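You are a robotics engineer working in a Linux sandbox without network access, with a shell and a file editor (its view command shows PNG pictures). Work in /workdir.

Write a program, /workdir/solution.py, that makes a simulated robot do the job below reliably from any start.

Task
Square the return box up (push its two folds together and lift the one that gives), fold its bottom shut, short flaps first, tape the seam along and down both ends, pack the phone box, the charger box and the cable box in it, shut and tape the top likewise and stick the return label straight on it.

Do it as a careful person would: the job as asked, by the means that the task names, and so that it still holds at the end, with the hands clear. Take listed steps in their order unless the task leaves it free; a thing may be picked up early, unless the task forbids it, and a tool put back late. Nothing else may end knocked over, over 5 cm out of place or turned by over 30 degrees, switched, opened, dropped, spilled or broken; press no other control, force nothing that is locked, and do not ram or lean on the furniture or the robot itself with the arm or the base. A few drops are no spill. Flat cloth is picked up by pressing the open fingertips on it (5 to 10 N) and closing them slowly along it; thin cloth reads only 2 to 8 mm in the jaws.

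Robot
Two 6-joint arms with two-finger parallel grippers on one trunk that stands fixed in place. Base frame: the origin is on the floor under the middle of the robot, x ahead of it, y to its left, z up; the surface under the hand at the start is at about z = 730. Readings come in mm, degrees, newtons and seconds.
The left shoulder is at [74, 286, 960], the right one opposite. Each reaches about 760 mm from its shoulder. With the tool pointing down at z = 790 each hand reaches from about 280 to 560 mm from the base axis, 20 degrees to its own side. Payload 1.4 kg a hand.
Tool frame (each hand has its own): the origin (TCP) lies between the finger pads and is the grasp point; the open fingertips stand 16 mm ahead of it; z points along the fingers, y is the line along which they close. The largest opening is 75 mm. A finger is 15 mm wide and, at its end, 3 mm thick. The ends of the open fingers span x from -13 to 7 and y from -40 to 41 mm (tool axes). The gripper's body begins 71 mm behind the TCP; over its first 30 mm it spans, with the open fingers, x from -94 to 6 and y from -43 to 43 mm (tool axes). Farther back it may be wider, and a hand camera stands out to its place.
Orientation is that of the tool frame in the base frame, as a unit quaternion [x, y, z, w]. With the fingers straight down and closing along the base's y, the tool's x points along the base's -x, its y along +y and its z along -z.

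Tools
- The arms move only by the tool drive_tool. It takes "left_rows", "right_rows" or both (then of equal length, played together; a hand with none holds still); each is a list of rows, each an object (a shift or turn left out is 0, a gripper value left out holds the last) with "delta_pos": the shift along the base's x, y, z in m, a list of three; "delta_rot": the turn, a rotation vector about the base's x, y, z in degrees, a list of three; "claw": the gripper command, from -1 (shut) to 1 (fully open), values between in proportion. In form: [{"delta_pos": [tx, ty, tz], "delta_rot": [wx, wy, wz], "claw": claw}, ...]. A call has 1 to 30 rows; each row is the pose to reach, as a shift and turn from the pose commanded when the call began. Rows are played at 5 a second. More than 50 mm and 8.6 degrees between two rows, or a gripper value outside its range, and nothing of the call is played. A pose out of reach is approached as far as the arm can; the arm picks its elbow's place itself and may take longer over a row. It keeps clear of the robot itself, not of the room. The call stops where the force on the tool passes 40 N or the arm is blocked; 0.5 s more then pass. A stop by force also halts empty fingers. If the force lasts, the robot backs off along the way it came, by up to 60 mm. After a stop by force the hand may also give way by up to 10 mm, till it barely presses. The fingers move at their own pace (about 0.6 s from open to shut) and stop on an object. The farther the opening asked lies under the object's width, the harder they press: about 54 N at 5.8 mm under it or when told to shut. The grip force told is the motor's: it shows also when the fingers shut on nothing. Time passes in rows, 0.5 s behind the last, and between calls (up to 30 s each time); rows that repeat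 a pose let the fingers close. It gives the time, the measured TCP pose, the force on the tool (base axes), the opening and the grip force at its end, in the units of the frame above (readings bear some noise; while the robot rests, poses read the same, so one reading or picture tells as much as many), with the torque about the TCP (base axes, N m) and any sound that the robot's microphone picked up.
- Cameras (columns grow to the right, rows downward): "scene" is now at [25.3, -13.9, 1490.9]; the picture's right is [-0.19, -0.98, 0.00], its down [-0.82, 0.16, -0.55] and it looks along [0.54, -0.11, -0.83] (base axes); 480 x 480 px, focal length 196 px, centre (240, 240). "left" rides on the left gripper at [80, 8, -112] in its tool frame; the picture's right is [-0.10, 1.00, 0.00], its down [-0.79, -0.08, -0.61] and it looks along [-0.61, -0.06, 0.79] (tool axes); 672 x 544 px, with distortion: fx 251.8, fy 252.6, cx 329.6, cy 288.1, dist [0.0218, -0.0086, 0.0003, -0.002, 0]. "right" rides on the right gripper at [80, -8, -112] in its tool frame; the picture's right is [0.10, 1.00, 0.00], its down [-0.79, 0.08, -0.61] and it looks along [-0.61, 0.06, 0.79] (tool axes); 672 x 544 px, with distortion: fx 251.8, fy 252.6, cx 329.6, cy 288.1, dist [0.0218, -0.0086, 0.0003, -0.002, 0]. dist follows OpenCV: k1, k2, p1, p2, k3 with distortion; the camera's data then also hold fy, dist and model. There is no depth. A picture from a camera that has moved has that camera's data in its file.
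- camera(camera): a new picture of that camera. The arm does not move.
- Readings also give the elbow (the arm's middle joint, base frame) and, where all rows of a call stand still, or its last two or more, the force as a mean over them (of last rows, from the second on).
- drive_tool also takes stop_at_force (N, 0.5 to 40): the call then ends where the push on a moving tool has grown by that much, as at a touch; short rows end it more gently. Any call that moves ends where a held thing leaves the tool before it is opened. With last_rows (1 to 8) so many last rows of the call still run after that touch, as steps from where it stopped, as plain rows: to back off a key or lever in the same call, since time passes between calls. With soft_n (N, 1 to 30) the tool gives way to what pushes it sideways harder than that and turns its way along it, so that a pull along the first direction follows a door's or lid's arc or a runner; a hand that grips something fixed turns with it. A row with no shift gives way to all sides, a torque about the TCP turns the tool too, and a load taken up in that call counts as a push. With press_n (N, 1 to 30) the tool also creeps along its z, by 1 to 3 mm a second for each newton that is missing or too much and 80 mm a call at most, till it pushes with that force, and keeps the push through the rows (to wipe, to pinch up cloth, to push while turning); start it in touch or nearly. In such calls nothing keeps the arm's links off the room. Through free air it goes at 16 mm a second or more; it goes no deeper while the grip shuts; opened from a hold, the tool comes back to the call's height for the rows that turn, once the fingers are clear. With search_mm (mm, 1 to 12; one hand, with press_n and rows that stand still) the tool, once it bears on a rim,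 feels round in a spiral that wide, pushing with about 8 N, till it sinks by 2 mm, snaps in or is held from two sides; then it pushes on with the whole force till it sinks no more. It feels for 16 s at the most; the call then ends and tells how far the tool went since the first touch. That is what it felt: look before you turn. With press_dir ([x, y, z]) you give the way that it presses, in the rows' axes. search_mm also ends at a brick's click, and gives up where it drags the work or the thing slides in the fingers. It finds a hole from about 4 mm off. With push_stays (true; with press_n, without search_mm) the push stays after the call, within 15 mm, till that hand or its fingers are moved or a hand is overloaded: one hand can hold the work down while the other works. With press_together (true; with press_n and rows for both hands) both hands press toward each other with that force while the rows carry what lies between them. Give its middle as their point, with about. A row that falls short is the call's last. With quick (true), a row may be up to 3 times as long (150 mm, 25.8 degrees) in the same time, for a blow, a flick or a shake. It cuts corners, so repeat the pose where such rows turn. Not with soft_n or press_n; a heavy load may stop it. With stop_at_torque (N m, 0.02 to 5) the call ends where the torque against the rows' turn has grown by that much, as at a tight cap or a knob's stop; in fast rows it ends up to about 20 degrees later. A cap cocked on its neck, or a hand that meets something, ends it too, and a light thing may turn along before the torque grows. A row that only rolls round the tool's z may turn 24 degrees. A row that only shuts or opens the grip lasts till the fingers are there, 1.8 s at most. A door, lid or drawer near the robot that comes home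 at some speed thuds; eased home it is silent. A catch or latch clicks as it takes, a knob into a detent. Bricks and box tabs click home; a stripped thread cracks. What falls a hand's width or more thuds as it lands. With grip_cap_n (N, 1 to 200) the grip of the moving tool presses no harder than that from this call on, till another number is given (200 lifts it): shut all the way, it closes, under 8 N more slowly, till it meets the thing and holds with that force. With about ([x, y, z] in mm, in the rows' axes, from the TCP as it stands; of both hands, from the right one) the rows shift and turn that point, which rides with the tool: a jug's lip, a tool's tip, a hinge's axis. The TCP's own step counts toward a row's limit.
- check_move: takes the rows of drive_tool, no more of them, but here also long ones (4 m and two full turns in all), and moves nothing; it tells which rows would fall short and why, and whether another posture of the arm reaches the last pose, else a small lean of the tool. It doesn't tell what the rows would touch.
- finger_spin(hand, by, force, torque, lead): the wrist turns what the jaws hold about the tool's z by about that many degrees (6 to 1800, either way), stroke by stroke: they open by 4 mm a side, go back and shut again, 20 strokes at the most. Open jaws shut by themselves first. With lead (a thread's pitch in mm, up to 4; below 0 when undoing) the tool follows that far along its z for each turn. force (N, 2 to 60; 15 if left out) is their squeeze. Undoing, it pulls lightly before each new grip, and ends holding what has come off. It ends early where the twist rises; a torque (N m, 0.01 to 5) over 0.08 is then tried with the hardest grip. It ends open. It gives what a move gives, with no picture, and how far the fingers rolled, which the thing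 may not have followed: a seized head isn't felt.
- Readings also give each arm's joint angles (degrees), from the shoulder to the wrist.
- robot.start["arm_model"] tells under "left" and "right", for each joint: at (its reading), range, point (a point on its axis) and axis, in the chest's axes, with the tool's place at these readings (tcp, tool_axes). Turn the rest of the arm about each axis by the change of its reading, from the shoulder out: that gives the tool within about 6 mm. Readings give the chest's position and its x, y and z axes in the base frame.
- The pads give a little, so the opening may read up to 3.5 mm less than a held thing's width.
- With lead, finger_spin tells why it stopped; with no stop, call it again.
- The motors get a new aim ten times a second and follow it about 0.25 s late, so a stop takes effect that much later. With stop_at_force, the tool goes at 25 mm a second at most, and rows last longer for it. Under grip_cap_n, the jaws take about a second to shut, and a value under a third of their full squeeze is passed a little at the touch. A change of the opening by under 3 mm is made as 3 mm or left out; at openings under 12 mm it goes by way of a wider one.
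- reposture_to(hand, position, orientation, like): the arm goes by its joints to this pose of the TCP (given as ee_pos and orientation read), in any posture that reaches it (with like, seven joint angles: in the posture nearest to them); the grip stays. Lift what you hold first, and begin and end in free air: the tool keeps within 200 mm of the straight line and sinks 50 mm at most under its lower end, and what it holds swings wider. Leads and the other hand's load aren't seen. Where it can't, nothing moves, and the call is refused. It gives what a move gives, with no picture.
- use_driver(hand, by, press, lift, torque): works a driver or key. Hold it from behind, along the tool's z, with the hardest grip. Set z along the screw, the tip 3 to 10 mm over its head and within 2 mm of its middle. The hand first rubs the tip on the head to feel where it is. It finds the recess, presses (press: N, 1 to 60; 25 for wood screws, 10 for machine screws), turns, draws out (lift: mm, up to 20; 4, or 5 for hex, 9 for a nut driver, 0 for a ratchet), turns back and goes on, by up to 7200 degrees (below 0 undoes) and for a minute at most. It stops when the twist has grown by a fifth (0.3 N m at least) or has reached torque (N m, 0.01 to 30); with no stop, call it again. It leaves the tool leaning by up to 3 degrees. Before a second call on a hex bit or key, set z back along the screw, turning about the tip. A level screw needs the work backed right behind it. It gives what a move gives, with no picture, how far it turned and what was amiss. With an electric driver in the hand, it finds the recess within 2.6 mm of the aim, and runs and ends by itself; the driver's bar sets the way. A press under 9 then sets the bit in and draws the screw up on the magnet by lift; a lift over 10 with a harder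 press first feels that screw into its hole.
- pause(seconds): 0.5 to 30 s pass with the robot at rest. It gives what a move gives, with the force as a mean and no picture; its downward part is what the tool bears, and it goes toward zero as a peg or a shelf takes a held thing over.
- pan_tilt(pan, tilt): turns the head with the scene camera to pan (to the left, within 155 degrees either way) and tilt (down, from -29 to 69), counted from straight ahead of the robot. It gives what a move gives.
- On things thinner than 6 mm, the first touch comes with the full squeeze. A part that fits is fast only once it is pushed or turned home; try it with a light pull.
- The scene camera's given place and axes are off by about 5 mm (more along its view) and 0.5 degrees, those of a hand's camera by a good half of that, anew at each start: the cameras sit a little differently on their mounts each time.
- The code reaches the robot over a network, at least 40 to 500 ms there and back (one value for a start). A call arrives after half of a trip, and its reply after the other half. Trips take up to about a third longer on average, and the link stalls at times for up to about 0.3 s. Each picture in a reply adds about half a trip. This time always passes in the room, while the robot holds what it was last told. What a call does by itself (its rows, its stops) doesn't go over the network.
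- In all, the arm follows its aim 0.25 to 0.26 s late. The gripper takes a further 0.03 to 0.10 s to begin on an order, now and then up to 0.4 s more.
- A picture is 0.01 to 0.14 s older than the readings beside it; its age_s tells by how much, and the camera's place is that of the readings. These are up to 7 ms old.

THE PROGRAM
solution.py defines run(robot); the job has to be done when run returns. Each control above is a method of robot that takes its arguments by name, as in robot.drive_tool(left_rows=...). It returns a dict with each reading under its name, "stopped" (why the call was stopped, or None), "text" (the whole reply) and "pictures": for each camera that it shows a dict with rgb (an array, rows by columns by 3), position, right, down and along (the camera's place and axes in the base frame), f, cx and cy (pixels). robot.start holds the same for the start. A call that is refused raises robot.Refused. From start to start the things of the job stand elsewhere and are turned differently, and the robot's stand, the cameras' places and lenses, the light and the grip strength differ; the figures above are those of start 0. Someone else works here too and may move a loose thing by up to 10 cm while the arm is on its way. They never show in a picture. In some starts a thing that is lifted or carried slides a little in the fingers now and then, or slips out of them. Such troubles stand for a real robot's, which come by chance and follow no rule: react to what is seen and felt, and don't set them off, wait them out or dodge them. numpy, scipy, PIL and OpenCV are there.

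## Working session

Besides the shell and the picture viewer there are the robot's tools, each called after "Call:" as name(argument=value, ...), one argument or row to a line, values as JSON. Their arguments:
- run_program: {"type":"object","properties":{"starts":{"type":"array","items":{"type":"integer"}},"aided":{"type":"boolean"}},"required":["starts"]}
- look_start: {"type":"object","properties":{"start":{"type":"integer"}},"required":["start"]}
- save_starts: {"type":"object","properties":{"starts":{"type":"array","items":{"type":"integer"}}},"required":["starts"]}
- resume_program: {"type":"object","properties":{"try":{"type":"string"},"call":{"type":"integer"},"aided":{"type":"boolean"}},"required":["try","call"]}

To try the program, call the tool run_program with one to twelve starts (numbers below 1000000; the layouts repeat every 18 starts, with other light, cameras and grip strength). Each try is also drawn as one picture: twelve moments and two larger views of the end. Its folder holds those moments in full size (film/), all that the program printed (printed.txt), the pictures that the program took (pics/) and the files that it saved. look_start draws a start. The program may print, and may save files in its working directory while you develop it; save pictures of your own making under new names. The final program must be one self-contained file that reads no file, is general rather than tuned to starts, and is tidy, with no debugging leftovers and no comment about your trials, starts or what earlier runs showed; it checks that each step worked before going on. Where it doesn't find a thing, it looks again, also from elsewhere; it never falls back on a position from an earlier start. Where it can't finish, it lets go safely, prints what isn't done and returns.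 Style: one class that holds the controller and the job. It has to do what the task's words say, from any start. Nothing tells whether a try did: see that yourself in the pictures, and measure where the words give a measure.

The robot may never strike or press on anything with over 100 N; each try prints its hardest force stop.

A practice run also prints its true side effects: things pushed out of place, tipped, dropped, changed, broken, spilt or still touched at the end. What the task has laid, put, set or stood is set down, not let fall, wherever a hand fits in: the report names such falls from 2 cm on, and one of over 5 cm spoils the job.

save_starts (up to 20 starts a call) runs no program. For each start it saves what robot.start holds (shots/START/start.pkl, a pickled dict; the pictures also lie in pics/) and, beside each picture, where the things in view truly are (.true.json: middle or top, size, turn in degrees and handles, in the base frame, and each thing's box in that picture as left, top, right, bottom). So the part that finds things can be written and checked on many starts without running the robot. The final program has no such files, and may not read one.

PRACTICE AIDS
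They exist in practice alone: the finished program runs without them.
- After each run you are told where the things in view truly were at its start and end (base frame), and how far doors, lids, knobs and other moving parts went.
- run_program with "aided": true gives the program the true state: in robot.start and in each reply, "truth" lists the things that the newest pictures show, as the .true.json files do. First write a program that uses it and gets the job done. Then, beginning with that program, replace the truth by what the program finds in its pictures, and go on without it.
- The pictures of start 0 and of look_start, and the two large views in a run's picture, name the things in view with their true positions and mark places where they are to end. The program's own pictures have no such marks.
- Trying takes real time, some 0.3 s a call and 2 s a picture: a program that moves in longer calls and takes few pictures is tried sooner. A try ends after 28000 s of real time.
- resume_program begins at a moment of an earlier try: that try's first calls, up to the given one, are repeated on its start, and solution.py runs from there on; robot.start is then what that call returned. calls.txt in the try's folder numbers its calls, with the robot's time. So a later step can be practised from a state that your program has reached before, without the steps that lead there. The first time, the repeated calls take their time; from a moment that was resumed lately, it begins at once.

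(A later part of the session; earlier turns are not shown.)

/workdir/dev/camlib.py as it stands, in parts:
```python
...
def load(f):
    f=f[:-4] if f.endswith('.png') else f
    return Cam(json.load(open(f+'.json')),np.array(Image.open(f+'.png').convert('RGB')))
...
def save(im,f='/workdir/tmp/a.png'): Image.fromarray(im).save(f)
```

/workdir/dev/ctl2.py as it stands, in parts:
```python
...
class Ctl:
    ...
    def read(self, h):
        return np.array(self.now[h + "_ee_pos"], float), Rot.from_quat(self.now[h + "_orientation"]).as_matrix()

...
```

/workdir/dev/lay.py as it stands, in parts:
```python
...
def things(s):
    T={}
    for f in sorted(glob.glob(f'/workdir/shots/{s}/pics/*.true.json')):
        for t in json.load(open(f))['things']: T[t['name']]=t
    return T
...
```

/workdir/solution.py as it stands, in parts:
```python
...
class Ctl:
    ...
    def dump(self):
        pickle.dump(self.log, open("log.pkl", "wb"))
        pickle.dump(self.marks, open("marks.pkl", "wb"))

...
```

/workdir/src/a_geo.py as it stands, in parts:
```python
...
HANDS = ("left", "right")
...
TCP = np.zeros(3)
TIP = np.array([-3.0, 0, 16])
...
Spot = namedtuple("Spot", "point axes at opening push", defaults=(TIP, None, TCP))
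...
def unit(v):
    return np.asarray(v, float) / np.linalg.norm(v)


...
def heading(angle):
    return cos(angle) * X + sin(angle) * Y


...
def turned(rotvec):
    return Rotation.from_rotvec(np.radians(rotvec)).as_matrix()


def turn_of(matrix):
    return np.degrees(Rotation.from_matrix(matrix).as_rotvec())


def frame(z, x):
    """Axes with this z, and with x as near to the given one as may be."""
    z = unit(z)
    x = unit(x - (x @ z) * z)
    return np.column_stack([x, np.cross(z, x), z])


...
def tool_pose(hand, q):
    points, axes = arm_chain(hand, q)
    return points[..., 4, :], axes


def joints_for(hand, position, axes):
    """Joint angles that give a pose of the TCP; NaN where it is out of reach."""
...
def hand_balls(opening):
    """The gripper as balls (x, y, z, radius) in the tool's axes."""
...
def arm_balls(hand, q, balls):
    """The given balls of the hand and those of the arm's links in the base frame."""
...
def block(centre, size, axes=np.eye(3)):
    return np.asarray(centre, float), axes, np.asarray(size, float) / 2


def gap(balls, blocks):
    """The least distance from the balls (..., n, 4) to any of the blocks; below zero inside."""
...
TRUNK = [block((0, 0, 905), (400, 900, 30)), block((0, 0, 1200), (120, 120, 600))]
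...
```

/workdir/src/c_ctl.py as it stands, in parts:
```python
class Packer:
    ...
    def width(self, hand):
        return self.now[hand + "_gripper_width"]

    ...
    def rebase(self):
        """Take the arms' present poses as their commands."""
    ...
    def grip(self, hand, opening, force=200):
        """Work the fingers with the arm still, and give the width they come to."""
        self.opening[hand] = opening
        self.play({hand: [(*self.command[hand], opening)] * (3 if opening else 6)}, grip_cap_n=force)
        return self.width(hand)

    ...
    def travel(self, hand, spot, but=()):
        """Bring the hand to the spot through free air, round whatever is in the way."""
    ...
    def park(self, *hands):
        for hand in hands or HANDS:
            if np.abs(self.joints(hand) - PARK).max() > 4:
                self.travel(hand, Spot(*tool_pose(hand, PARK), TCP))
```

```bash
cd /workdir; cat dev/camlib.py dev/edgefit.py dev/lay.py dev/dry.py dev/mk dev/lv.py; ls shots/0 shots/0/pics; python3 -c "
import json
for t in json.load(open('shots/0/pics/000_scene.true.json')): print(t)
" 2>&1 | cut -c1-330
```

```text
import json, numpy as np, cv2
from PIL import Image
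from base import *
class Cam:
    def __init__(s,d,rgb=None):
        s.p=np.array(d['position'],float); M=np.column_stack([d['right'],d['down'],d['along']]).astype(float)
        u,_,v=np.linalg.svd(M); s.R=u@v
        s.K=np.array([[d['f'],0,d['cx']],[0,d.get('fy',d['f']),d['cy']],[0,0,1.]]); s.dist=np.array(d.get('dist',np.zeros(5)),float)
        s.rgb=d.get('rgb') if rgb is None else rgb
    def proj(s,P):
        P=np.asarray(P,float); q=(P.reshape(-1,3)-s.p)@s.R
        z=np.maximum(q[:,2],1e-3); x=q[:,0]/z; y=q[:,1]/z; r2=np.minimum(x*x+y*y,4.0); k1,k2,p1,p2,k3=s.dist
        g=1+k1*r2+k2*r2*r2
        u=x*g+2*p1*x*y+p2*(r2+2*x*x); v=y*g+p1*(r2+2*y*y)+2*p2*x*y
        return np.stack([u*s.K[0,0]+s.K[0,2],v*s.K[1,1]+s.K[1,2]],-1).reshape(P.shape[:-1]+(2,))
    def ray(s,uv):
        uv=np.asarray(uv,float); n=cv2.undistortPoints(uv.reshape(-1,1,2),s.K,s.dist).reshape(-1,2)
        d=np.c_[n,np.ones(len(n))]@s.R.T
        return (d/np.linalg.norm(d,axis=1,keepdims=True)).reshape(uv.shape[:-1]+(3,))
    def onz(s,uv,z):
        d=s.ray(uv); return s.p+d*((z-s.p[2])/d[...,2:3])
    def ortho(s,z,xr,yr,res=1.0):
        xs=np.arange(xr[1],xr[0],-res); ys=np.arange(yr[1],yr[0],-res)
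        G=np.stack(list(np.meshgrid(xs,ys,indexing='ij'))+[np.full((len(xs),len(ys)),z)],-1)
        m=s.proj(G).astype(np.float32)
        return cv2.remap(s.rgb,m[...,0],m[...,1],cv2.INTER_CUBIC)
def load(f):
    f=f[:-4] if f.endswith('.png') else f
    return Cam(json.load(open(f+'.json')),np.array(Image.open(f+'.png').convert('RGB')))
def grid(im,xr,yr,res,step=50):
    im=im.copy()
    for x in range(int(np.ceil(xr[0]/step))*step,int(xr[1]),step):
        r=int((xr[1]-x)/res); im[r,::3]=(255,255,0); cv2.putText(im,str(x),(2,r-2),0,0.4,(255,255,0),1)
    for y in range(int(np.ceil(yr[0]/step))*step,int(yr[1]),step):
        c=min(int((yr[1]-y)/res),im.shape[1]-1); im[::3,c]=(255,255,0); cv2.putText(im,str(y),(c+2,12),0,0.4,(255,255,0),1)
    return im
def save(im,f='/workdir/tmp/a.png'): Image.fromarray(im).save(f)
from camlib import *
import copy, pickle
from scipy.ndimage import map_coordinates
GRIP=np.array([(262,245),(272,245),(272,385),(392,385),(392,250),(408,250),(500,340),(560,390),(470,544),(200,544),(112,390),(170,330)])
def gmask():
    m=np.zeros((544,672),np.uint8); cv2.fillPoly(m,[GRIP],1); return cv2.dilate(m,np.ones((15,15)))>0
GM=gmask()
def cuboid_edges(c,size,yaw,eye):
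    R=rot(Z,yaw); h=np.array(size)/2; E=[]
    vis=lambda a,s:(R[:,a]*s)@(eye-(c+R[:,a]*s*h[a]))>0
    for a in range(3):
        b,d=(a+1)%3,(a+2)%3
        for sb in(-1,1):
            for sd in(-1,1):
                if vis(b,sb)!=vis(d,sd):
                    m=c+R[:,b]*sb*h[b]+R[:,d]*sd*h[d]; E.append((m-R[:,a]*h[a],m+R[:,a]*h[a]))
    return E
def samples(E,step=6):
    P=[];D=[]
    for a,b in E:
        L=np.linalg.norm(b-a); n=max(2,int(L/step))
        for t in (np.arange(n)+.5)/n*.86+.07: P.append(a+(b-a)*t); D.append((b-a)/L)
    return np.array(P),np.array(D)
def grads(rgb,s=1.0):
    f=np.sqrt(rgb.astype(np.float32)+8); f=cv2.GaussianBlur(f,(0,0),s)
    g=f.mean(2,keepdims=True); f=g+2.0*(f-g)
    return cv2.Sobel(f,-1,1,0)/8,cv2.Sobel(f,-1,0,1)/8
def resp(G,uv,n):
    u=uv[...,0].astype(np.float32); v=uv[...,1].astype(np.float32)
    gx=cv2.remap(G[0],u,v,cv2.INTER_LINEAR); gy=cv2.remap(G[1],u,v,cv2.INTER_LINEAR)
    return np.linalg.norm(gx*n[:,None,0:1]+gy*n[:,None,1:2],axis=-1)
def moved(cam,x):
    c=copy.copy(cam); c.R=Rot.from_rotvec(np.radians(x[:3])).as_matrix()@cam.R; c.p=cam.p+x[3:6]; return c
def normals(c,P,D):
    uv=c.proj(P); t=c.proj(P+D)-uv; t/=np.linalg.norm(t,axis=1,keepdims=True)+1e-9
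    ok=(uv[:,0]>5)&(uv[:,0]<666)&(uv[:,1]>5)&(uv[:,1]<538)&((P-c.p)@c.R[:,2]>30)
    ok[ok]=~GM[uv[ok,1].astype(int),uv[ok,0].astype(int)]
    return uv,np.c_[-t[:,1],t[:,0]],ok
def fitcam(cam,P,D,x0=None):
    G=grads(cam.rgb); G2=grads(cam.rgb,2.5); x=np.zeros(6) if x0 is None else x0.copy()
    if x0 is None:
        uv,n,ok=normals(cam,P,D); a=np.arange(-7,7.1,.7)
        C=[cam.R@[i,j,k] for i in a for j in a for k in(-4,-2,0,2,4)]
        Q=P[ok][::2]
        U=np.stack([moved(cam,np.r_[w,0,0,0]).proj(Q) for w in C],1)
        x[:3]=C[np.minimum(resp(G2,U,n[ok][::2]),.5).sum(0).argmax()]
    for rng in(12,9,6,4,3,2.5,2.5):
        c=moved(cam,x); uv,n,ok=normals(c,P,D); s=np.arange(-rng,rng+.01,.25)
        r=resp(G,uv[:,None]+n[:,None]*s[None,:,None],n); k=(r*np.exp(-.5*(s/rng)**2)).argmax(1); d=s[k]; ok&=r.max(1)>.15
        J=np.stack([((moved(cam,x+e*1e-2).proj(P)-uv)*n).sum(1)/1e-2 for e in np.eye(6)],1)
        dx=np.zeros(6); pr=np.diag([.01]*3+[.003]*3)
        for it in range(8):
            w=ok/(1+((d-J@dx)/(rng/4))**2)**2
            H=J.T@(J*w[:,None])+pr; dx=np.linalg.solve(H,J.T@(w*d)-pr@x)
        x=x+dx
    return x,ok.sum(),(np.abs(d-J@dx)[ok]<1).mean(),np.sqrt(np.diag(np.linalg.inv(H))),H
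def scene_edges(T,eye):
    E=[]
    for n in('phone box','charger box','cable box','return label'):
        t=T[n]; sz=np.array(t['size']); sz[2]=max(sz[2],.2); E+=cuboid_edges(np.array(t['centre']),sz,t['yaw'],eye)
    t=T['return box front bottom flap']; a=np.array(T['return box left wall']['centre']); b=np.array(T['return box back wall']['centre'])
    u=b-a; u[2]=0; u=unit(u); v=np.cross(Z,u); c=a+u*95; c[2]=735.5
    E+=cuboid_edges(c,[330,231,9],np.degrees(np.arctan2(u[1],u[0])),eye)
    return E
if __name__=='__main__':
    out={}
    for s in(6,7):
        log,sc,tr=pickle.load(open(f'/workdir/runs/005_start{s}/log.pkl','rb')); T={t['name']:t for l in log for t in l['truth']}
        ims=[]; out[s]=[]
        for l in log:
            cam=Cam(l['pic']); P,D=samples(scene_edges(T,cam.p)); x,n,inl,sd,H=fitcam(cam,P,D)
            h=l['h']; p=np.array(l['now'][h+'_ee_pos']); R=Rot.from_quat(l['now'][h+'_orientation']).as_matrix()
            c=moved(cam,x); dp=c.p+c.R@cam.R.T@(p-cam.p)-p
            q=np.delete(l['now'][h+'_joint angles'],2)
            print(s,h[0],q.round(0),'rot tool',(R.T@x[:3]).round(1),'dTCP',dp.round(0),n,round(inl,2))
            out[s].append(dict(h=h,q=q,p=p,R=R,x=x,dp=dp,inl=inl,H=H,cam=(cam.p,cam.R),cmd=l['cmd'],F=l['now'][h+'_contact_force']))
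            im=cam.rgb.copy()
            for u in np.clip(c.proj(P),-5,999): cv2.circle(im,(int(round(u[0])),int(round(u[1]))),1,(255,0,0),-1)
            ims.append(im[:400])
        save(np.vstack([np.hstack(ims[0:2]),np.hstack(ims[24:26])]),f'/workdir/tmp/fit{s}.png')
    pickle.dump(out,open('/workdir/tmp/camfit.pkl','wb'))
import json,glob,pickle,numpy as np,cv2
from PIL import Image
def things(s):
    T={}
    for f in sorted(glob.glob(f'/workdir/shots/{s}/pics/*.true.json')):
        for t in json.load(open(f))['things']: T[t['name']]=t
    return T
def rect(c,sz,yaw):
    a=np.radians(yaw);u=np.array([np.cos(a),np.sin(a)]);v=np.array([-u[1],u[0]])
    return np.array([np.array(c[:2])+i*u*sz[0]/2+j*v*sz[1]/2 for i,j in((1,1),(1,-1),(-1,-1),(-1,1))])
FLAT={'front bottom flap':(-70,-81),'front top flap':(-70,81),'left bottom flap':(-95,-77),'left top flap':(-95,77),'left wall':(-95,0),'back wall':(70,0),'back bottom flap':(70,-81),'back top flap':(70,81),'right wall':(95,0),'right bottom flap':(95,-77),'right top flap':(95,77)}
def carton(T):
    n=[k for k in FLAT if 'return box '+k in T]
    A=np.array([complex(*FLAT[k]) for k in n]);B=np.array([complex(*T['return box '+k]['centre'][:2]) for k in n])
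    r=((B-B.mean())*np.conj(A-A.mean())).sum();r/=abs(r);c=B.mean()-r*A.mean()
    return np.array([c.real,c.imag]),np.degrees(np.angle(r))
if __name__=='__main__':
    ims=[]
    for s in range(18):
        T=things(s); im=np.full((200,280,3),255,np.uint8); f=lambda P:np.c_[(450-P[:,1])/4.3,(950-P[:,0])/4.3].astype(np.int32)
        for v in range(200,900,100): cv2.line(im,(0,int((950-v)/4.3)),(280,int((950-v)/4.3)),(225,225,225))
        for v in range(-700,500,100): cv2.line(im,(int((450-v)/4.3),0),(int((450-v)/4.3),200),(225,225,225) if v else (150,150,150))
        for n,col in(('phone box',(90,90,90)),('charger box',(0,0,255)),('cable box',(255,140,0)),('label feeder',(0,0,0)),('return label',(255,0,255)),('red tape gun',(255,0,0)),('box leaflet',(0,160,0))):
            if n in T: cv2.polylines(im,[f(rect(T[n]['centre'],T[n]['size'],T[n]['yaw']))],True,col)
        c,yaw=carton(T);t=dict(yaw=round(yaw))
        cv2.polylines(im,[f(rect(c,[330,232],t['yaw']))],True,(140,80,20),2); cv2.putText(im,str(s),(3,14),0,.5,(0,0,0))
        im[-1]=0;im[:,-1]=0;ims.append(im)
        print(s,c.round(),t['yaw'],*[(n[:7],T[n]['centre'][:2],T[n]['yaw']) for n in('return label','red tape gun') if n in T])
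    Image.fromarray(np.vstack([np.hstack(ims[i:i+6]) for i in(0,6,12)])).save('/workdir/tmp/a.png')
# kinematic stand-in: readings equal commands
import sys, pickle, runpy, os, io, contextlib
from geo import *
import traceback
WARN=[]
class Fake:
    class Refused(Exception): pass
    def __init__(s,start):
        s.start=pickle.load(open(f'/workdir/shots/{start}/start.pkl','rb')); s.now=dict(s.start); s.now['truth']=[]; s.n=0; import json; s.start['truth']=json.load(open(f'/workdir/shots/{start}/pics/000_scene.true.json'))['things']
    def drive_tool(s,**k):
        s.now=dict(s.now); s.n+=1
        s.audit(k)
        for h in HANDS:
            rows=k.get(h+'_rows')
            if rows:
                assert len(rows)<=30
                last=(np.zeros(3),np.eye(3))
                for r in rows:
                    cur=(np.array(r['delta_pos'])*1000,Rot.from_rotvec(np.radians(r['delta_rot'])).as_matrix())
                    assert np.linalg.norm(cur[0]-last[0])<50 and np.linalg.norm(rotvec(cur[1]@last[1].T))<8.6,(h,cur,last)
                    last=cur
                s.now[h+'_ee_pos']=np.array(s.now[h+'_ee_pos'])+cur[0]
                s.now[h+'_orientation']=Rot.from_matrix(cur[1]@Rot.from_quat(s.now[h+'_orientation']).as_matrix()).as_quat()
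        return s.now
    W={'left':75,'right':75}
    def audit(s,k):
        n=max(len(k.get(h+'_rows') or []) for h in HANDS); worst=dict(ml=99,mr=99,slab=99,table=99,apart=99)
        for i in range(n):
            P={}
            for h in HANDS:
                p=np.array(s.now[h+'_ee_pos'],float); R=Rot.from_quat(s.now[h+'_orientation']).as_matrix()
                rows=k.get(h+'_rows')
                if rows:
                    r=rows[i]; p=p+np.array(r['delta_pos'])*1000; R=Rot.from_rotvec(np.radians(r['delta_rot'])).as_matrix()@R
                    if 'claw' in r: s.W[h]=37.5*(1+r['claw'])
                    worst['m'+h[0]]=min(worst['m'+h[0]],margin(h,p,R))
                P[h]=hand_points(p,R,s.W[h],h)
                if rows:
                    worst['slab']=min(worst['slab'],slab(P[h])); worst['table']=min(worst['table'],table(P[h][16:]))
            worst['apart']=min(worst['apart'],apart(P['left'],P['right']))
        bad={a:int(b) for a,b in worst.items() if b<dict(ml=10,mr=10,slab=15,table=3,apart=15)[a]}
        if bad:
            st=[f for f in traceback.extract_stack() if 'solution' in f.filename and f.name not in('run','play','both','swing','by','grip')]
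            WARN.append('%d %s %s'%(s.n,' '.join('%s:%d'%(f.name,f.lineno) for f in st[:3]),bad))
    def camera(s,camera): return dict(pictures=s.start['pictures'],truth=[dict(name='return box',centre=[400,0,732],yaw=-90),dict(name='return box left wall',now=90),dict(name='return box back wall',now=90,centre=[400,0,872])] if  os.environ.get('FLAT') else getattr(s,'T',[]))
    def fake(s,c):
        s.now=dict(c.now); s.T=list(c.T.values())
        for h in HANDS: s.now[h+'_ee_pos']=c.cmd[h][0]; s.now[h+'_orientation']=Rot.from_matrix(c.cmd[h][1]).as_quat()
    def check_move(s,**k): return dict(text='every row is in reach')
    def pause(s,seconds): return s.now
    def pan_tilt(s,**k): return s.now
os.chdir('/workdir/tmp'); f=Fake(int(sys.argv[1]))
with contextlib.redirect_stdout(io.StringIO()) as o:
    try: runpy.run_path('/workdir/solution.py')['run'](f); err=None
    except Exception as e:
        import traceback; err=traceback.format_exc()
print('\n'.join(WARN[:30]))
print('calls',f.n,'OK' if not err else err[-700:])
#!/bin/bash
cd /workdir/dev; cat base.py ctl2.py lib.py "$@" > ../solution.py; python3 dry.py 7
#!/usr/bin/env python3
# lv.py [run] spec...   spec: cam:index[,index..][:crop l,t,r,b][:scale]
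import sys,glob
from PIL import Image, ImageDraw
a=sys.argv[1:]
d=sorted(glob.glob('/workdir/runs/*'))[-1]
if ':' not in a[0]: d=glob.glob('/workdir/runs/'+a.pop(0)+'*')[0]
ims=[]
for s in a:
    s=s.split(':'); F=[f for f in sorted(glob.glob(d+'/pics/*_'+s[0]+'.png'))]
    idx=range(len(F)) if s[1]=='all' else [int(i) for i in s[1].split(',')]
    for i in idx:
        im=Image.open(F[i]).convert('RGB')
        if s[0]!='scene': im=im.rotate(180)
        if len(s)>2 and s[2]: im=im.crop(tuple(map(int,s[2].split(','))))
        elif s[0]=='scene': im=im.crop((170,120,410,330))
        k=float(s[3]) if len(s)>3 else (2 if s[0]=='scene' else .75)
        im=im.resize((int(im.width*k),int(im.height*k)),Image.LANCZOS)
        ImageDraw.Draw(im).text((3,3),F[i].split('/')[-1],fill=(255,255,0)); ims.append(im)
x=y=h=W=0;P=[]
for im in ims:
    if x+im.width>1530: x=0;y+=h;h=0
    P.append((x,y)); x+=im.width; h=max(h,im.height); W=max(W,x)
o=Image.new('RGB',(W,y+h))
for im,p in zip(ims,P): o.paste(im,p)
o.save('/workdir/tmp/a.png'); print(d,o.size)
shots/0:
pics
start.pkl

shots/0/pics:
000_left.json
000_left.png
000_left.true.json
000_right.json
000_right.png
000_right.true.json
000_scene.json
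000_scene.png
000_scene.true.json
time_s
things
```

View /workdir/start0/pics/000_scene.png

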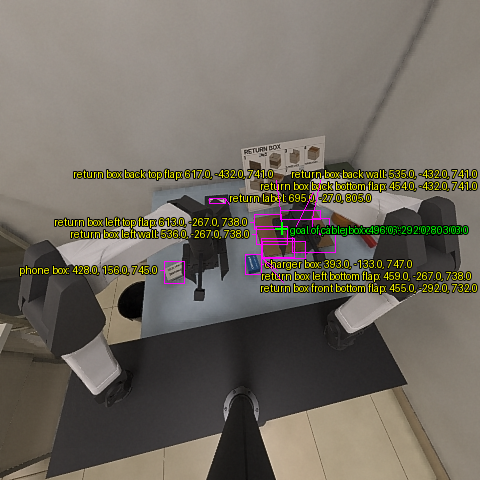

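```bash
mkdir -p /workdir/t && cd /workdir/t && cat > pick_views.py <<'EOF'
exec(open('/workdir/src/a_geo.py').read())
rng=np.random.default_rng(1)
CAM=np.array([80,8,-112.]); ALONG=unit([-.61,-.06,.79]); DOWNV=unit([-.79,-.08,-.61]); RIGHT=np.cross(DOWNV,ALONG)
h='left'
blocks=TRUNK+[block((500,0,730),(2000,3000,200)),block((800,0,900),(300,2000,250))]
G=np.array([(x,y,745.) for x in np.linspace(350,650,6) for y in np.linspace(-200,220,7)])
C=[]
balls=hand_balls(75)
while len(C)<1500:
    q=rng.uniform([-20,-30,40,-70,40,-85],[65,50,150,75,140,85])
    p,R=tool_pose(h,q); e=p+R@CAM
    if not(930<e[2]<1130 and -20<p[1]<400): continue
    d=(G-e)@R; z=d@ALONG; x=d@RIGHT/z; y=d@DOWNV/z
    ok=(z>50)&(abs(x)<1.2)&(y>-1.05)&(y<.9)&~((abs(x)<.35+np.clip(y,0,1)*1.2)&(y>-.2))
    if ok.mean()<.72: continue
    if gap(arm_balls(h,q,balls),blocks)<35: continue
    C.append(q)
C=np.array(C)
def J(q,at,mount):
    out=[]
    p,R=tool_pose(h,q)
    for e in np.eye(6):
        p1,R1=tool_pose(h,q+e*.01); out.append(np.r_[(p1+R1@at-p-R@at),turn_of(R1@R.T)]/.01)
    out=np.array(out).T
    M=np.zeros((6,6)); 
    if mount: M[:3,:3]=R; M[3:,3:]=R
    O=np.zeros((6,3)); 
    O[0,0]=O[1,1]=1; O[:3,2]=np.radians(np.cross(Z,p+R@at-[480,0,730])); O[5,2]=1
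    return np.c_[out,M,-O]
W=[joints_for(h,np.array(p,float),frame(z,x)) for p,z,x in [((420,200,760),-Z,-X),((480,0,760),-Z,-X),((400,-30,770),-Z,-Y),((430,-100,900),heading(-60)-Z,Y),((430,-120,930),heading(-60)-.3*Z,-Z),((600,100,805),heading(-20)-.2*Z,Y),((380,0,735),heading(-80)-.7*Z,-X)]]
print(np.round(W))
JW=[J(q,TIP,False)[:3] for q in W if not np.isnan(q[0])]
w=1/np.array([2,2,2,.35,.35,.35]); Js=[J(q,CAM,True)*w[:,None] for q in C]
H0=np.diag(1/np.array([1.5]*6+[2]*3+[.25]*3+[3,3,.4])**2); I=[j.T@j for j in Js]
cost=lambda H:np.sqrt(np.mean([np.trace(j@np.linalg.solve(H,j.T)) for j in JW]))
S=[];H=H0.copy()
for k in range(12):
    i=min((i for i in range(len(C)) if all(np.abs(C[i]-C[j]).max()>20 for j in S)),key=lambda i:cost(H+I[i])); S.append(i); H=H+I[i]
    p,R=tool_pose(h,C[i]); print(C[i].round(),p.round(),(p+R@CAM).round(),R[:,2].round(1),round(cost(H),2))
print(C[S].round().astype(int).tolist())
EOF
python3 pick_views.py
```

```text
[[ 14.  46.  93.  41.  90.  14.]
 [ nan  nan  nan  nan  nan  nan]
 [ 40.  50.  82.  48.  90. 130.]
 [ 48.  32.  92.  11.  82. -48.]
 [ 45.  28. 112. -33.  75.  -5.]
 [ 27.  61. 111. -71.  96. -85.]
 [ 25.  52. 118. -30.  48.  45.]]
[ 14.  14.  93.  24.  70. -74.] [ 554.  162. 1027.] [ 514.  287. 1068.] [ 0.6 -0.5 -0.6] 5.45
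[ 48.  21.  74.  70. 114.  82.] [ 364.   10. 1007.] [ 253.  -42. 1070.] [ 0.5  0.1 -0.9] 3.62
[-13.  37.  85.  67.  41.  34.] [439. 245. 936.] [ 374.  290. 1049.] [ 0.1 -0.8 -0.6] 2.83
[ 63.   5. 113.  70. 126. -84.] [296. 133. 978.] [ 304.  114. 1115.] [ 0.5  0.4 -0.8] 2.36
[-15.  21.  81.  17.  50. -82.] [ 623.  379. 1100.] [ 557.  500. 1114.] [ 0.8 -0.4 -0.4] 2.12
[ 62.  -6. 131.   9. 134.  83.] [313.  -4. 974.] [179. -39. 980.] [ 0.9 -0.1 -0.5] 1.9
[-7. 29. 95. 70. 50. 73.] [405. 203. 938.] [ 405.  218. 1075.] [-0.1 -0.7 -0.7] 1.78
[ 64.  16.  90.  72. 118. -40.] [291.  56. 995.] [ 264.  111. 1118.] [ 0.4  0.2 -0.9] 1.67
[ 61.  33.  73.  68. 138.  48.] [344.  -7. 959.] [209.  -9. 989.] [ 0.7  0.3 -0.7] 1.58
[-15. -14. 138. -18.  41. -76.] [ 470.  308. 1066.] [ 419.  436. 1058.] [ 0.8 -0.6 -0.2] 1.5
[ 8. 38. 57. 72. 47. 10.] [ 473.  123. 1009.] [ 386.  207. 1075.] [ 0.1 -0.7 -0.7] 1.44
[ 65. -15. 127.  63. 114. -84.] [251. 150. 974.] [ 270.  174. 1108.] [ 0.4  0.1 -0.9] 1.38
[[14, 14, 93, 24, 70, -74], [48, 21, 74, 70, 114, 82], [-13, 37, 85, 67, 41, 34], [63, 5, 113, 70, 126, -84], [-15, 21, 81, 17, 50, -82], [62, -6, 131, 9, 134, 83], [-7, 29, 95, 70, 50, 73], [64, 16, 90, 72, 118, -40], [61, 33, 73, 68, 138, 48], [-15, -14, 138, -18, 41, -76], [8, 38, 57, 72, 47, 10], [65, -15, 127, 63, 114, -84]]
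```

```bash
cd /workdir/t && cat > collect.py <<'EOF'


import pickle
VIEWS = [[14, 14, 93, 24, 70, -74], [48, 21, 74, 70, 114, 82], [-13, 37, 85, 67, 41, 34], [63, 5, 113, 70, 126, -84], [-15, 21, 81, 17, 50, -82], [62, -6, 131, 9, 134, 83],
         [-7, 29, 95, 70, 50, 73], [64, 16, 90, 72, 118, -40], [8, 38, 57, 72, 47, 10], [14, 24, 92, 60, 90, 14], [40, 20, 105, 20, 80, -40], [27, 35, 115, -40, 90, -80]]


class Dev(Packer):
    def bulk(self, name, state):
        return [block((500, 0, 730), (2000, 3000, 170)), block((820, 0, 900), (280, 2000, 230))]


def run(robot):
    p = Dev(robot)
    p.things["all"] = 0
    log = []
    def snap(name):
        r = robot.camera(camera=name)
        pic = dict(r["pictures"][name])
        log.append(dict(camera=name, pic=pic, truth=r.get("truth"), now={k: v for k, v in p.now.items() if k not in ("pictures", "truth")},
                        keys=list(r), cmd={h: joints_for(h, *p.command[h]) for h in HANDS}))
    p.rebase()
    p.park()
    p.now = robot.pan_tilt(pan=-12, tilt=58)
    snap("scene")
    for h in HANDS:
        for i in (4, 0, 8, 2, 6, 9, 1, 5, 7, 3, 10, 11):
            p.travel(h, Spot(*tool_pose(h, np.array(VIEWS[i], float)), TCP, 0 if i in (9, 10) else 75))
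            p.grip(h, p.opening[h]) if i in (9, 1, 10, 11) else None
            snap(h)
            log[-1]["view"] = i
        p.park(h)
    snap("scene")
    pickle.dump(log, open("log.pkl", "wb"))
    print(p.now["time"], log[0]["keys"])
EOF
cat > fake.py <<'EOF'
# kinematic stand-in: readings equal commands
import sys, pickle, runpy, os, io, contextlib, traceback, time
exec(open('/workdir/src/a_geo.py').read())
class Fake:
    class Refused(Exception): pass
    def __init__(s,start):
        s.start=pickle.load(open(f'/workdir/shots/{start}/start.pkl','rb')); s.now=dict(s.start); s.now['truth']=[]; s.n=0; s.rows=0; s.now['stopped']=None
    def drive_tool(s,**k):
        s.now=dict(s.now); s.n+=1
        for h in HANDS:
            rows=k.get(h+'_rows')
            if rows:
                assert len(rows)<=30
                last=(np.zeros(3),np.eye(3))
                for r in rows:
                    cur=(np.array(r['delta_pos'])*1000,turned(r['delta_rot']))
                    assert np.linalg.norm(cur[0]-last[0])<50 and np.linalg.norm(turn_of(cur[1]@last[1].T))<8.6,(h,cur,last)
                    last=cur
                s.now[h+'_ee_pos']=np.array(s.now[h+'_ee_pos'])+cur[0]
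                R=cur[1]@Rotation.from_quat(s.now[h+'_orientation']).as_matrix()
                s.now[h+'_orientation']=Rotation.from_matrix(R).as_quat()
                s.now[h+'_joint angles']=np.insert(joints_for(h,s.now[h+'_ee_pos'],R),2,0)
                s.now[h+'_gripper_width']=37.5*(1+r['claw'])
        s.rows+=max(len(k.get(h+'_rows') or []) for h in HANDS)
        return s.now
    def reposture_to(s,**k): return s.now
    def camera(s,camera): return dict(s.now,pictures=s.start['pictures'])
    def pause(s,seconds): return s.now
    def pan_tilt(s,**k): return s.now
if __name__=='__main__':
    os.chdir('/workdir/tmp'); f=Fake(int(sys.argv[1])); t=time.time()
    runpy.run_path('/workdir/solution.py')['run'](f)
    print('calls',f.n,'rows',f.rows,'cpu',time.time()-t)
EOF
cat ../src/a_geo.py ../src/c_ctl.py collect.py > ../solution.py; python3 fake.py 3
```

```text
0.0 ['stopped', 'text', 'time', 'left_ee_pos', 'left_orientation', 'left_contact_force', 'left_torque', 'left_gripper_width', 'left_gripper_force', 'left_joint angles', 'left_elbow', 'right_ee_pos', 'right_orientation', 'right_contact_force', 'right_torque', 'right_gripper_width', 'right_gripper_force', 'right_joint angles', 'right_elbow', 'chest position', 'chest axes', 'head pan, tilt', 'pictures', 'arm_model', 'truth']
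calls 36 rows 431 cpu 1.222508430480957
```

Call:
run_program(
  starts=[0,1],
  aided=true,
)

```text
start 0: the program ran to its end; ended at 127 s after 65 calls; force stops 0; side effects: none; picture: runs/088_start0/film.png
truly, at the start (base frame, mm): phone box middle [428.0, 156.0, 745.0], turned 108.0 degrees; return box inside top [496.0, -292.0, 803.0], turned -90.0 degrees; charger box middle [393.0, -133.0, 747.0], turned 3.0 degrees; cable box middle [475.0, 35.0, 743.0], turned -9.0 degrees; return label middle [695.0, -27.0, 805.0], turned -95.0 degrees; return box left bottom flap middle [459.0, -267.0, 738.0], turned to 0.0 degrees (shut 90.0, open 0.0); return box front bottom flap middle [455.0, -292.0, 732.0], turned to 0.0 degrees (shut 90.0, open 0.0); return box left wall middle [536.0, -267.0, 738.0], turned to 2.0 degrees (shut 90.0, open 0.0); return box back bottom flap middle [454.0, -432.0, 741.0], turned to 0.0 degrees (shut 90.0, open 0.0); return box right bottom flap middle [458.0, -457.0, 734.0], turned to -0.0 degrees (shut 90.0, open 0.0); return box back wall middle [535.0, -432.0, 741.0], turned to 178.0 degrees (shut 90.0, open 0.0); return box left top flap middle [613.0, -267.0, 738.0], turned to 0.0 degrees (shut 90.0, open 0.0); return box front top flap middle [617.0, -292.0, 732.0], turned to 0.0 degrees (shut 90.0, open 0.0); return box back top flap middle [617.0, -432.0, 741.0], turned to 0.0 degrees (shut 90.0, open 0.0)
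truly, at the end (base frame, mm): phone box middle [428.0, 156.0, 745.0], turned 108.0 degrees; return box inside top [496.0, -292.0, 803.0], turned -90.0 degrees; charger box middle [393.0, -133.0, 747.0], turned 3.0 degrees; cable box middle [475.0, 35.0, 743.0], turned -9.0 degrees; return label middle [695.0, -27.0, 805.0], turned -95.0 degrees; return box back bottom flap middle [454.0, -432.0, 741.0], turned to 0.0 degrees (shut 90.0, open 0.0); return box back wall middle [535.0, -432.0, 741.0], turned to 178.0 degrees (shut 90.0, open 0.0); red tape gun middle [519.0, -645.0, 759.0], turned 6.0 degrees
truly, parts that move: return box left bottom flap turns from 90 (shut) to 0 (open) degrees: 0 at the start, 0 to 0 on the way, 0 at the end; return box front bottom flap turns from 90 (shut) to 0 (open) degrees: 0 at the start, 0 to 0 on the way, 0 at the end; return box left wall turns from 90 (shut) to 0 (open) degrees: 2 at the start, 2 to 2 on the way, 2 at the end; return box back bottom flap turns from 90 (shut) to 0 (open) degrees: 0 at the start, 0 to 0 on the way, 0 at the end; return box right bottom flap turns from 90 (shut) to 0 (open) degrees: -0 at the start, -0 to -0 on the way, -0 at the end; return box back wall turns from 90 (shut) to 0 (open) degrees: 178 at the start, 178 to 178 on the way, 178 at the end; return box left top flap turns from 90 (shut) to 0 (open) degrees: 0 at the start, 0 to 0 on the way, 0 at the end; return box front top flap turns from 90 (shut) to 0 (open) degrees: 0 at the start, 0 to 0 on the way, 0 at the end
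127.0 ['stopped', 'text', 'taken', 'truth', 'pictures']

start 1: the program ran to its end; ended at 127 s after 65 calls; force stops 0; side effects: none; picture: runs/088_start1/film.png
truly, at the start (base frame, mm): return box middle [358.0, -168.0, 732.0], turned -122.0 degrees; phone box middle [478.0, 89.0, 745.0], turned -159.0 degrees; return box inside top [325.0, -147.0, 803.0], turned -122.0 degrees; charger box middle [328.0, 98.0, 747.0], turned -152.0 degrees; cable box middle [525.0, 236.0, 743.0], turned -3.0 degrees; return label middle [622.0, 25.0, 805.0], turned -89.0 degrees; return box left wall middle [371.0, -147.0, 738.0], turned to 2.0 degrees (shut 90.0, open 0.0); return box left top flap middle [437.0, -188.0, 738.0], turned to 0.0 degrees (shut 90.0, open 0.0); return box front top flap middle [427.0, -211.0, 732.0], turned to 0.0 degrees (shut 90.0, open 0.0); return box left bottom flap middle [306.0, -106.0, 738.0], turned to 0.0 degrees (shut 90.0, open 0.0); return box back wall middle [283.0, -286.0, 741.0], turned to 178.0 degrees (shut 90.0, open 0.0); return box front bottom flap middle [289.0, -125.0, 732.0], turned to 0.0 degrees (shut 90.0, open 0.0); return box back top flap middle [352.0, -330.0, 741.0], turned to 0.0 degrees (shut 90.0, open 0.0); return box back bottom flap middle [215.0, -243.0, 741.0], turned to 0.0 degrees (shut 90.0, open 0.0); label feeder middle [648.0, 26.0, 767.0], turned -89.0 degrees; red tape gun middle [462.0, -545.0, 759.0], turned -10.0 degrees
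truly, at the end (base frame, mm): return box middle [358.0, -168.0, 732.0], turned -122.0 degrees; phone box middle [478.0, 89.0, 745.0], turned -159.0 degrees; return box inside top [325.0, -147.0, 803.0], turned -122.0 degrees; charger box middle [328.0, 98.0, 747.0], turned -152.0 degrees; cable box middle [525.0, 236.0, 743.0], turned -3.0 degrees; return label middle [622.0, 25.0, 805.0], turned -89.0 degrees; red tape gun middle [462.0, -545.0, 759.0], turned -10.0 degrees; return box back top flap middle [352.0, -330.0, 741.0], turned to 0.0 degrees (shut 90.0, open 0.0); return box back wall middle [283.0, -286.0, 741.0], turned to 178.0 degrees (shut 90.0, open 0.0)
truly, parts that move: return box left wall turns from 90 (shut) to 0 (open) degrees: 2 at the start, 2 to 2 on the way, 2 at the end; return box left top flap turns from 90 (shut) to 0 (open) degrees: 0 at the start, 0 to 0 on the way, 0 at the end; return box front top flap turns from 90 (shut) to 0 (open) degrees: 0 at the start, 0 to 0 on the way, 0 at the end; return box left bottom flap turns from 90 (shut) to 0 (open) degrees: 0 at the start, 0 to 0 on the way, 0 at the end; return box back wall turns from 90 (shut) to 0 (open) degrees: 178 at the start, 178 to 178 on the way, 178 at the end; return box front bottom flap turns from 90 (shut) to 0 (open) degrees: 0 at the start, 0 to 0 on the way, 0 at the end; return box back top flap turns from 90 (shut) to 0 (open) degrees: 0 at the start, 0 to 0 on the way, 0 at the end; return box back bottom flap turns from 90 (shut) to 0 (open) degrees: 0 at the start, 0 to 0 on the way, 0 at the end
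126.6 ['stopped', 'text', 'taken', 'truth', 'pictures']
```

```bash
cd /workdir/t && cat > mont.py <<'EOF'
import sys,pickle,cv2,numpy as np
from PIL import Image
def montage(ims,W=1530,f='/workdir/tmp/a.png'):
    x=y=h=w=0;P=[]
    for im in ims:
        if x+im.shape[1]>W: x=0;y+=h;h=0
        P.append((x,y)); x+=im.shape[1]; h=max(h,im.shape[0]); w=max(w,x)
    o=np.zeros((y+h,w,3),np.uint8)
    for im,(x,y) in zip(ims,P): o[y:y+im.shape[0],x:x+im.shape[1]]=im if im.ndim==3 else im[...,None]
    Image.fromarray(o).save(f)
def scale(im,k): return cv2.resize(im,None,fx=k,fy=k,interpolation=cv2.INTER_AREA if k<1 else cv2.INTER_CUBIC)
EOF
python3 -c "
from mont import *
L=pickle.load(open('/workdir/runs/088_start0/log.pkl','rb'))
montage([scale(l['pic']['rgb'] if l['camera']=='scene' else l['pic']['rgb'][::-1,::-1],.63 if l['camera']=='scene' else .45) for l in L[:25]])
print(L[1]['pic'].keys(), L[1]['pic']['age_s'])
"
```

```text
dict_keys(['position', 'right', 'down', 'along', 'f', 'cx', 'cy', 'fy', 'dist', 'model', 'age_s', 'rgb']) 0.047
```

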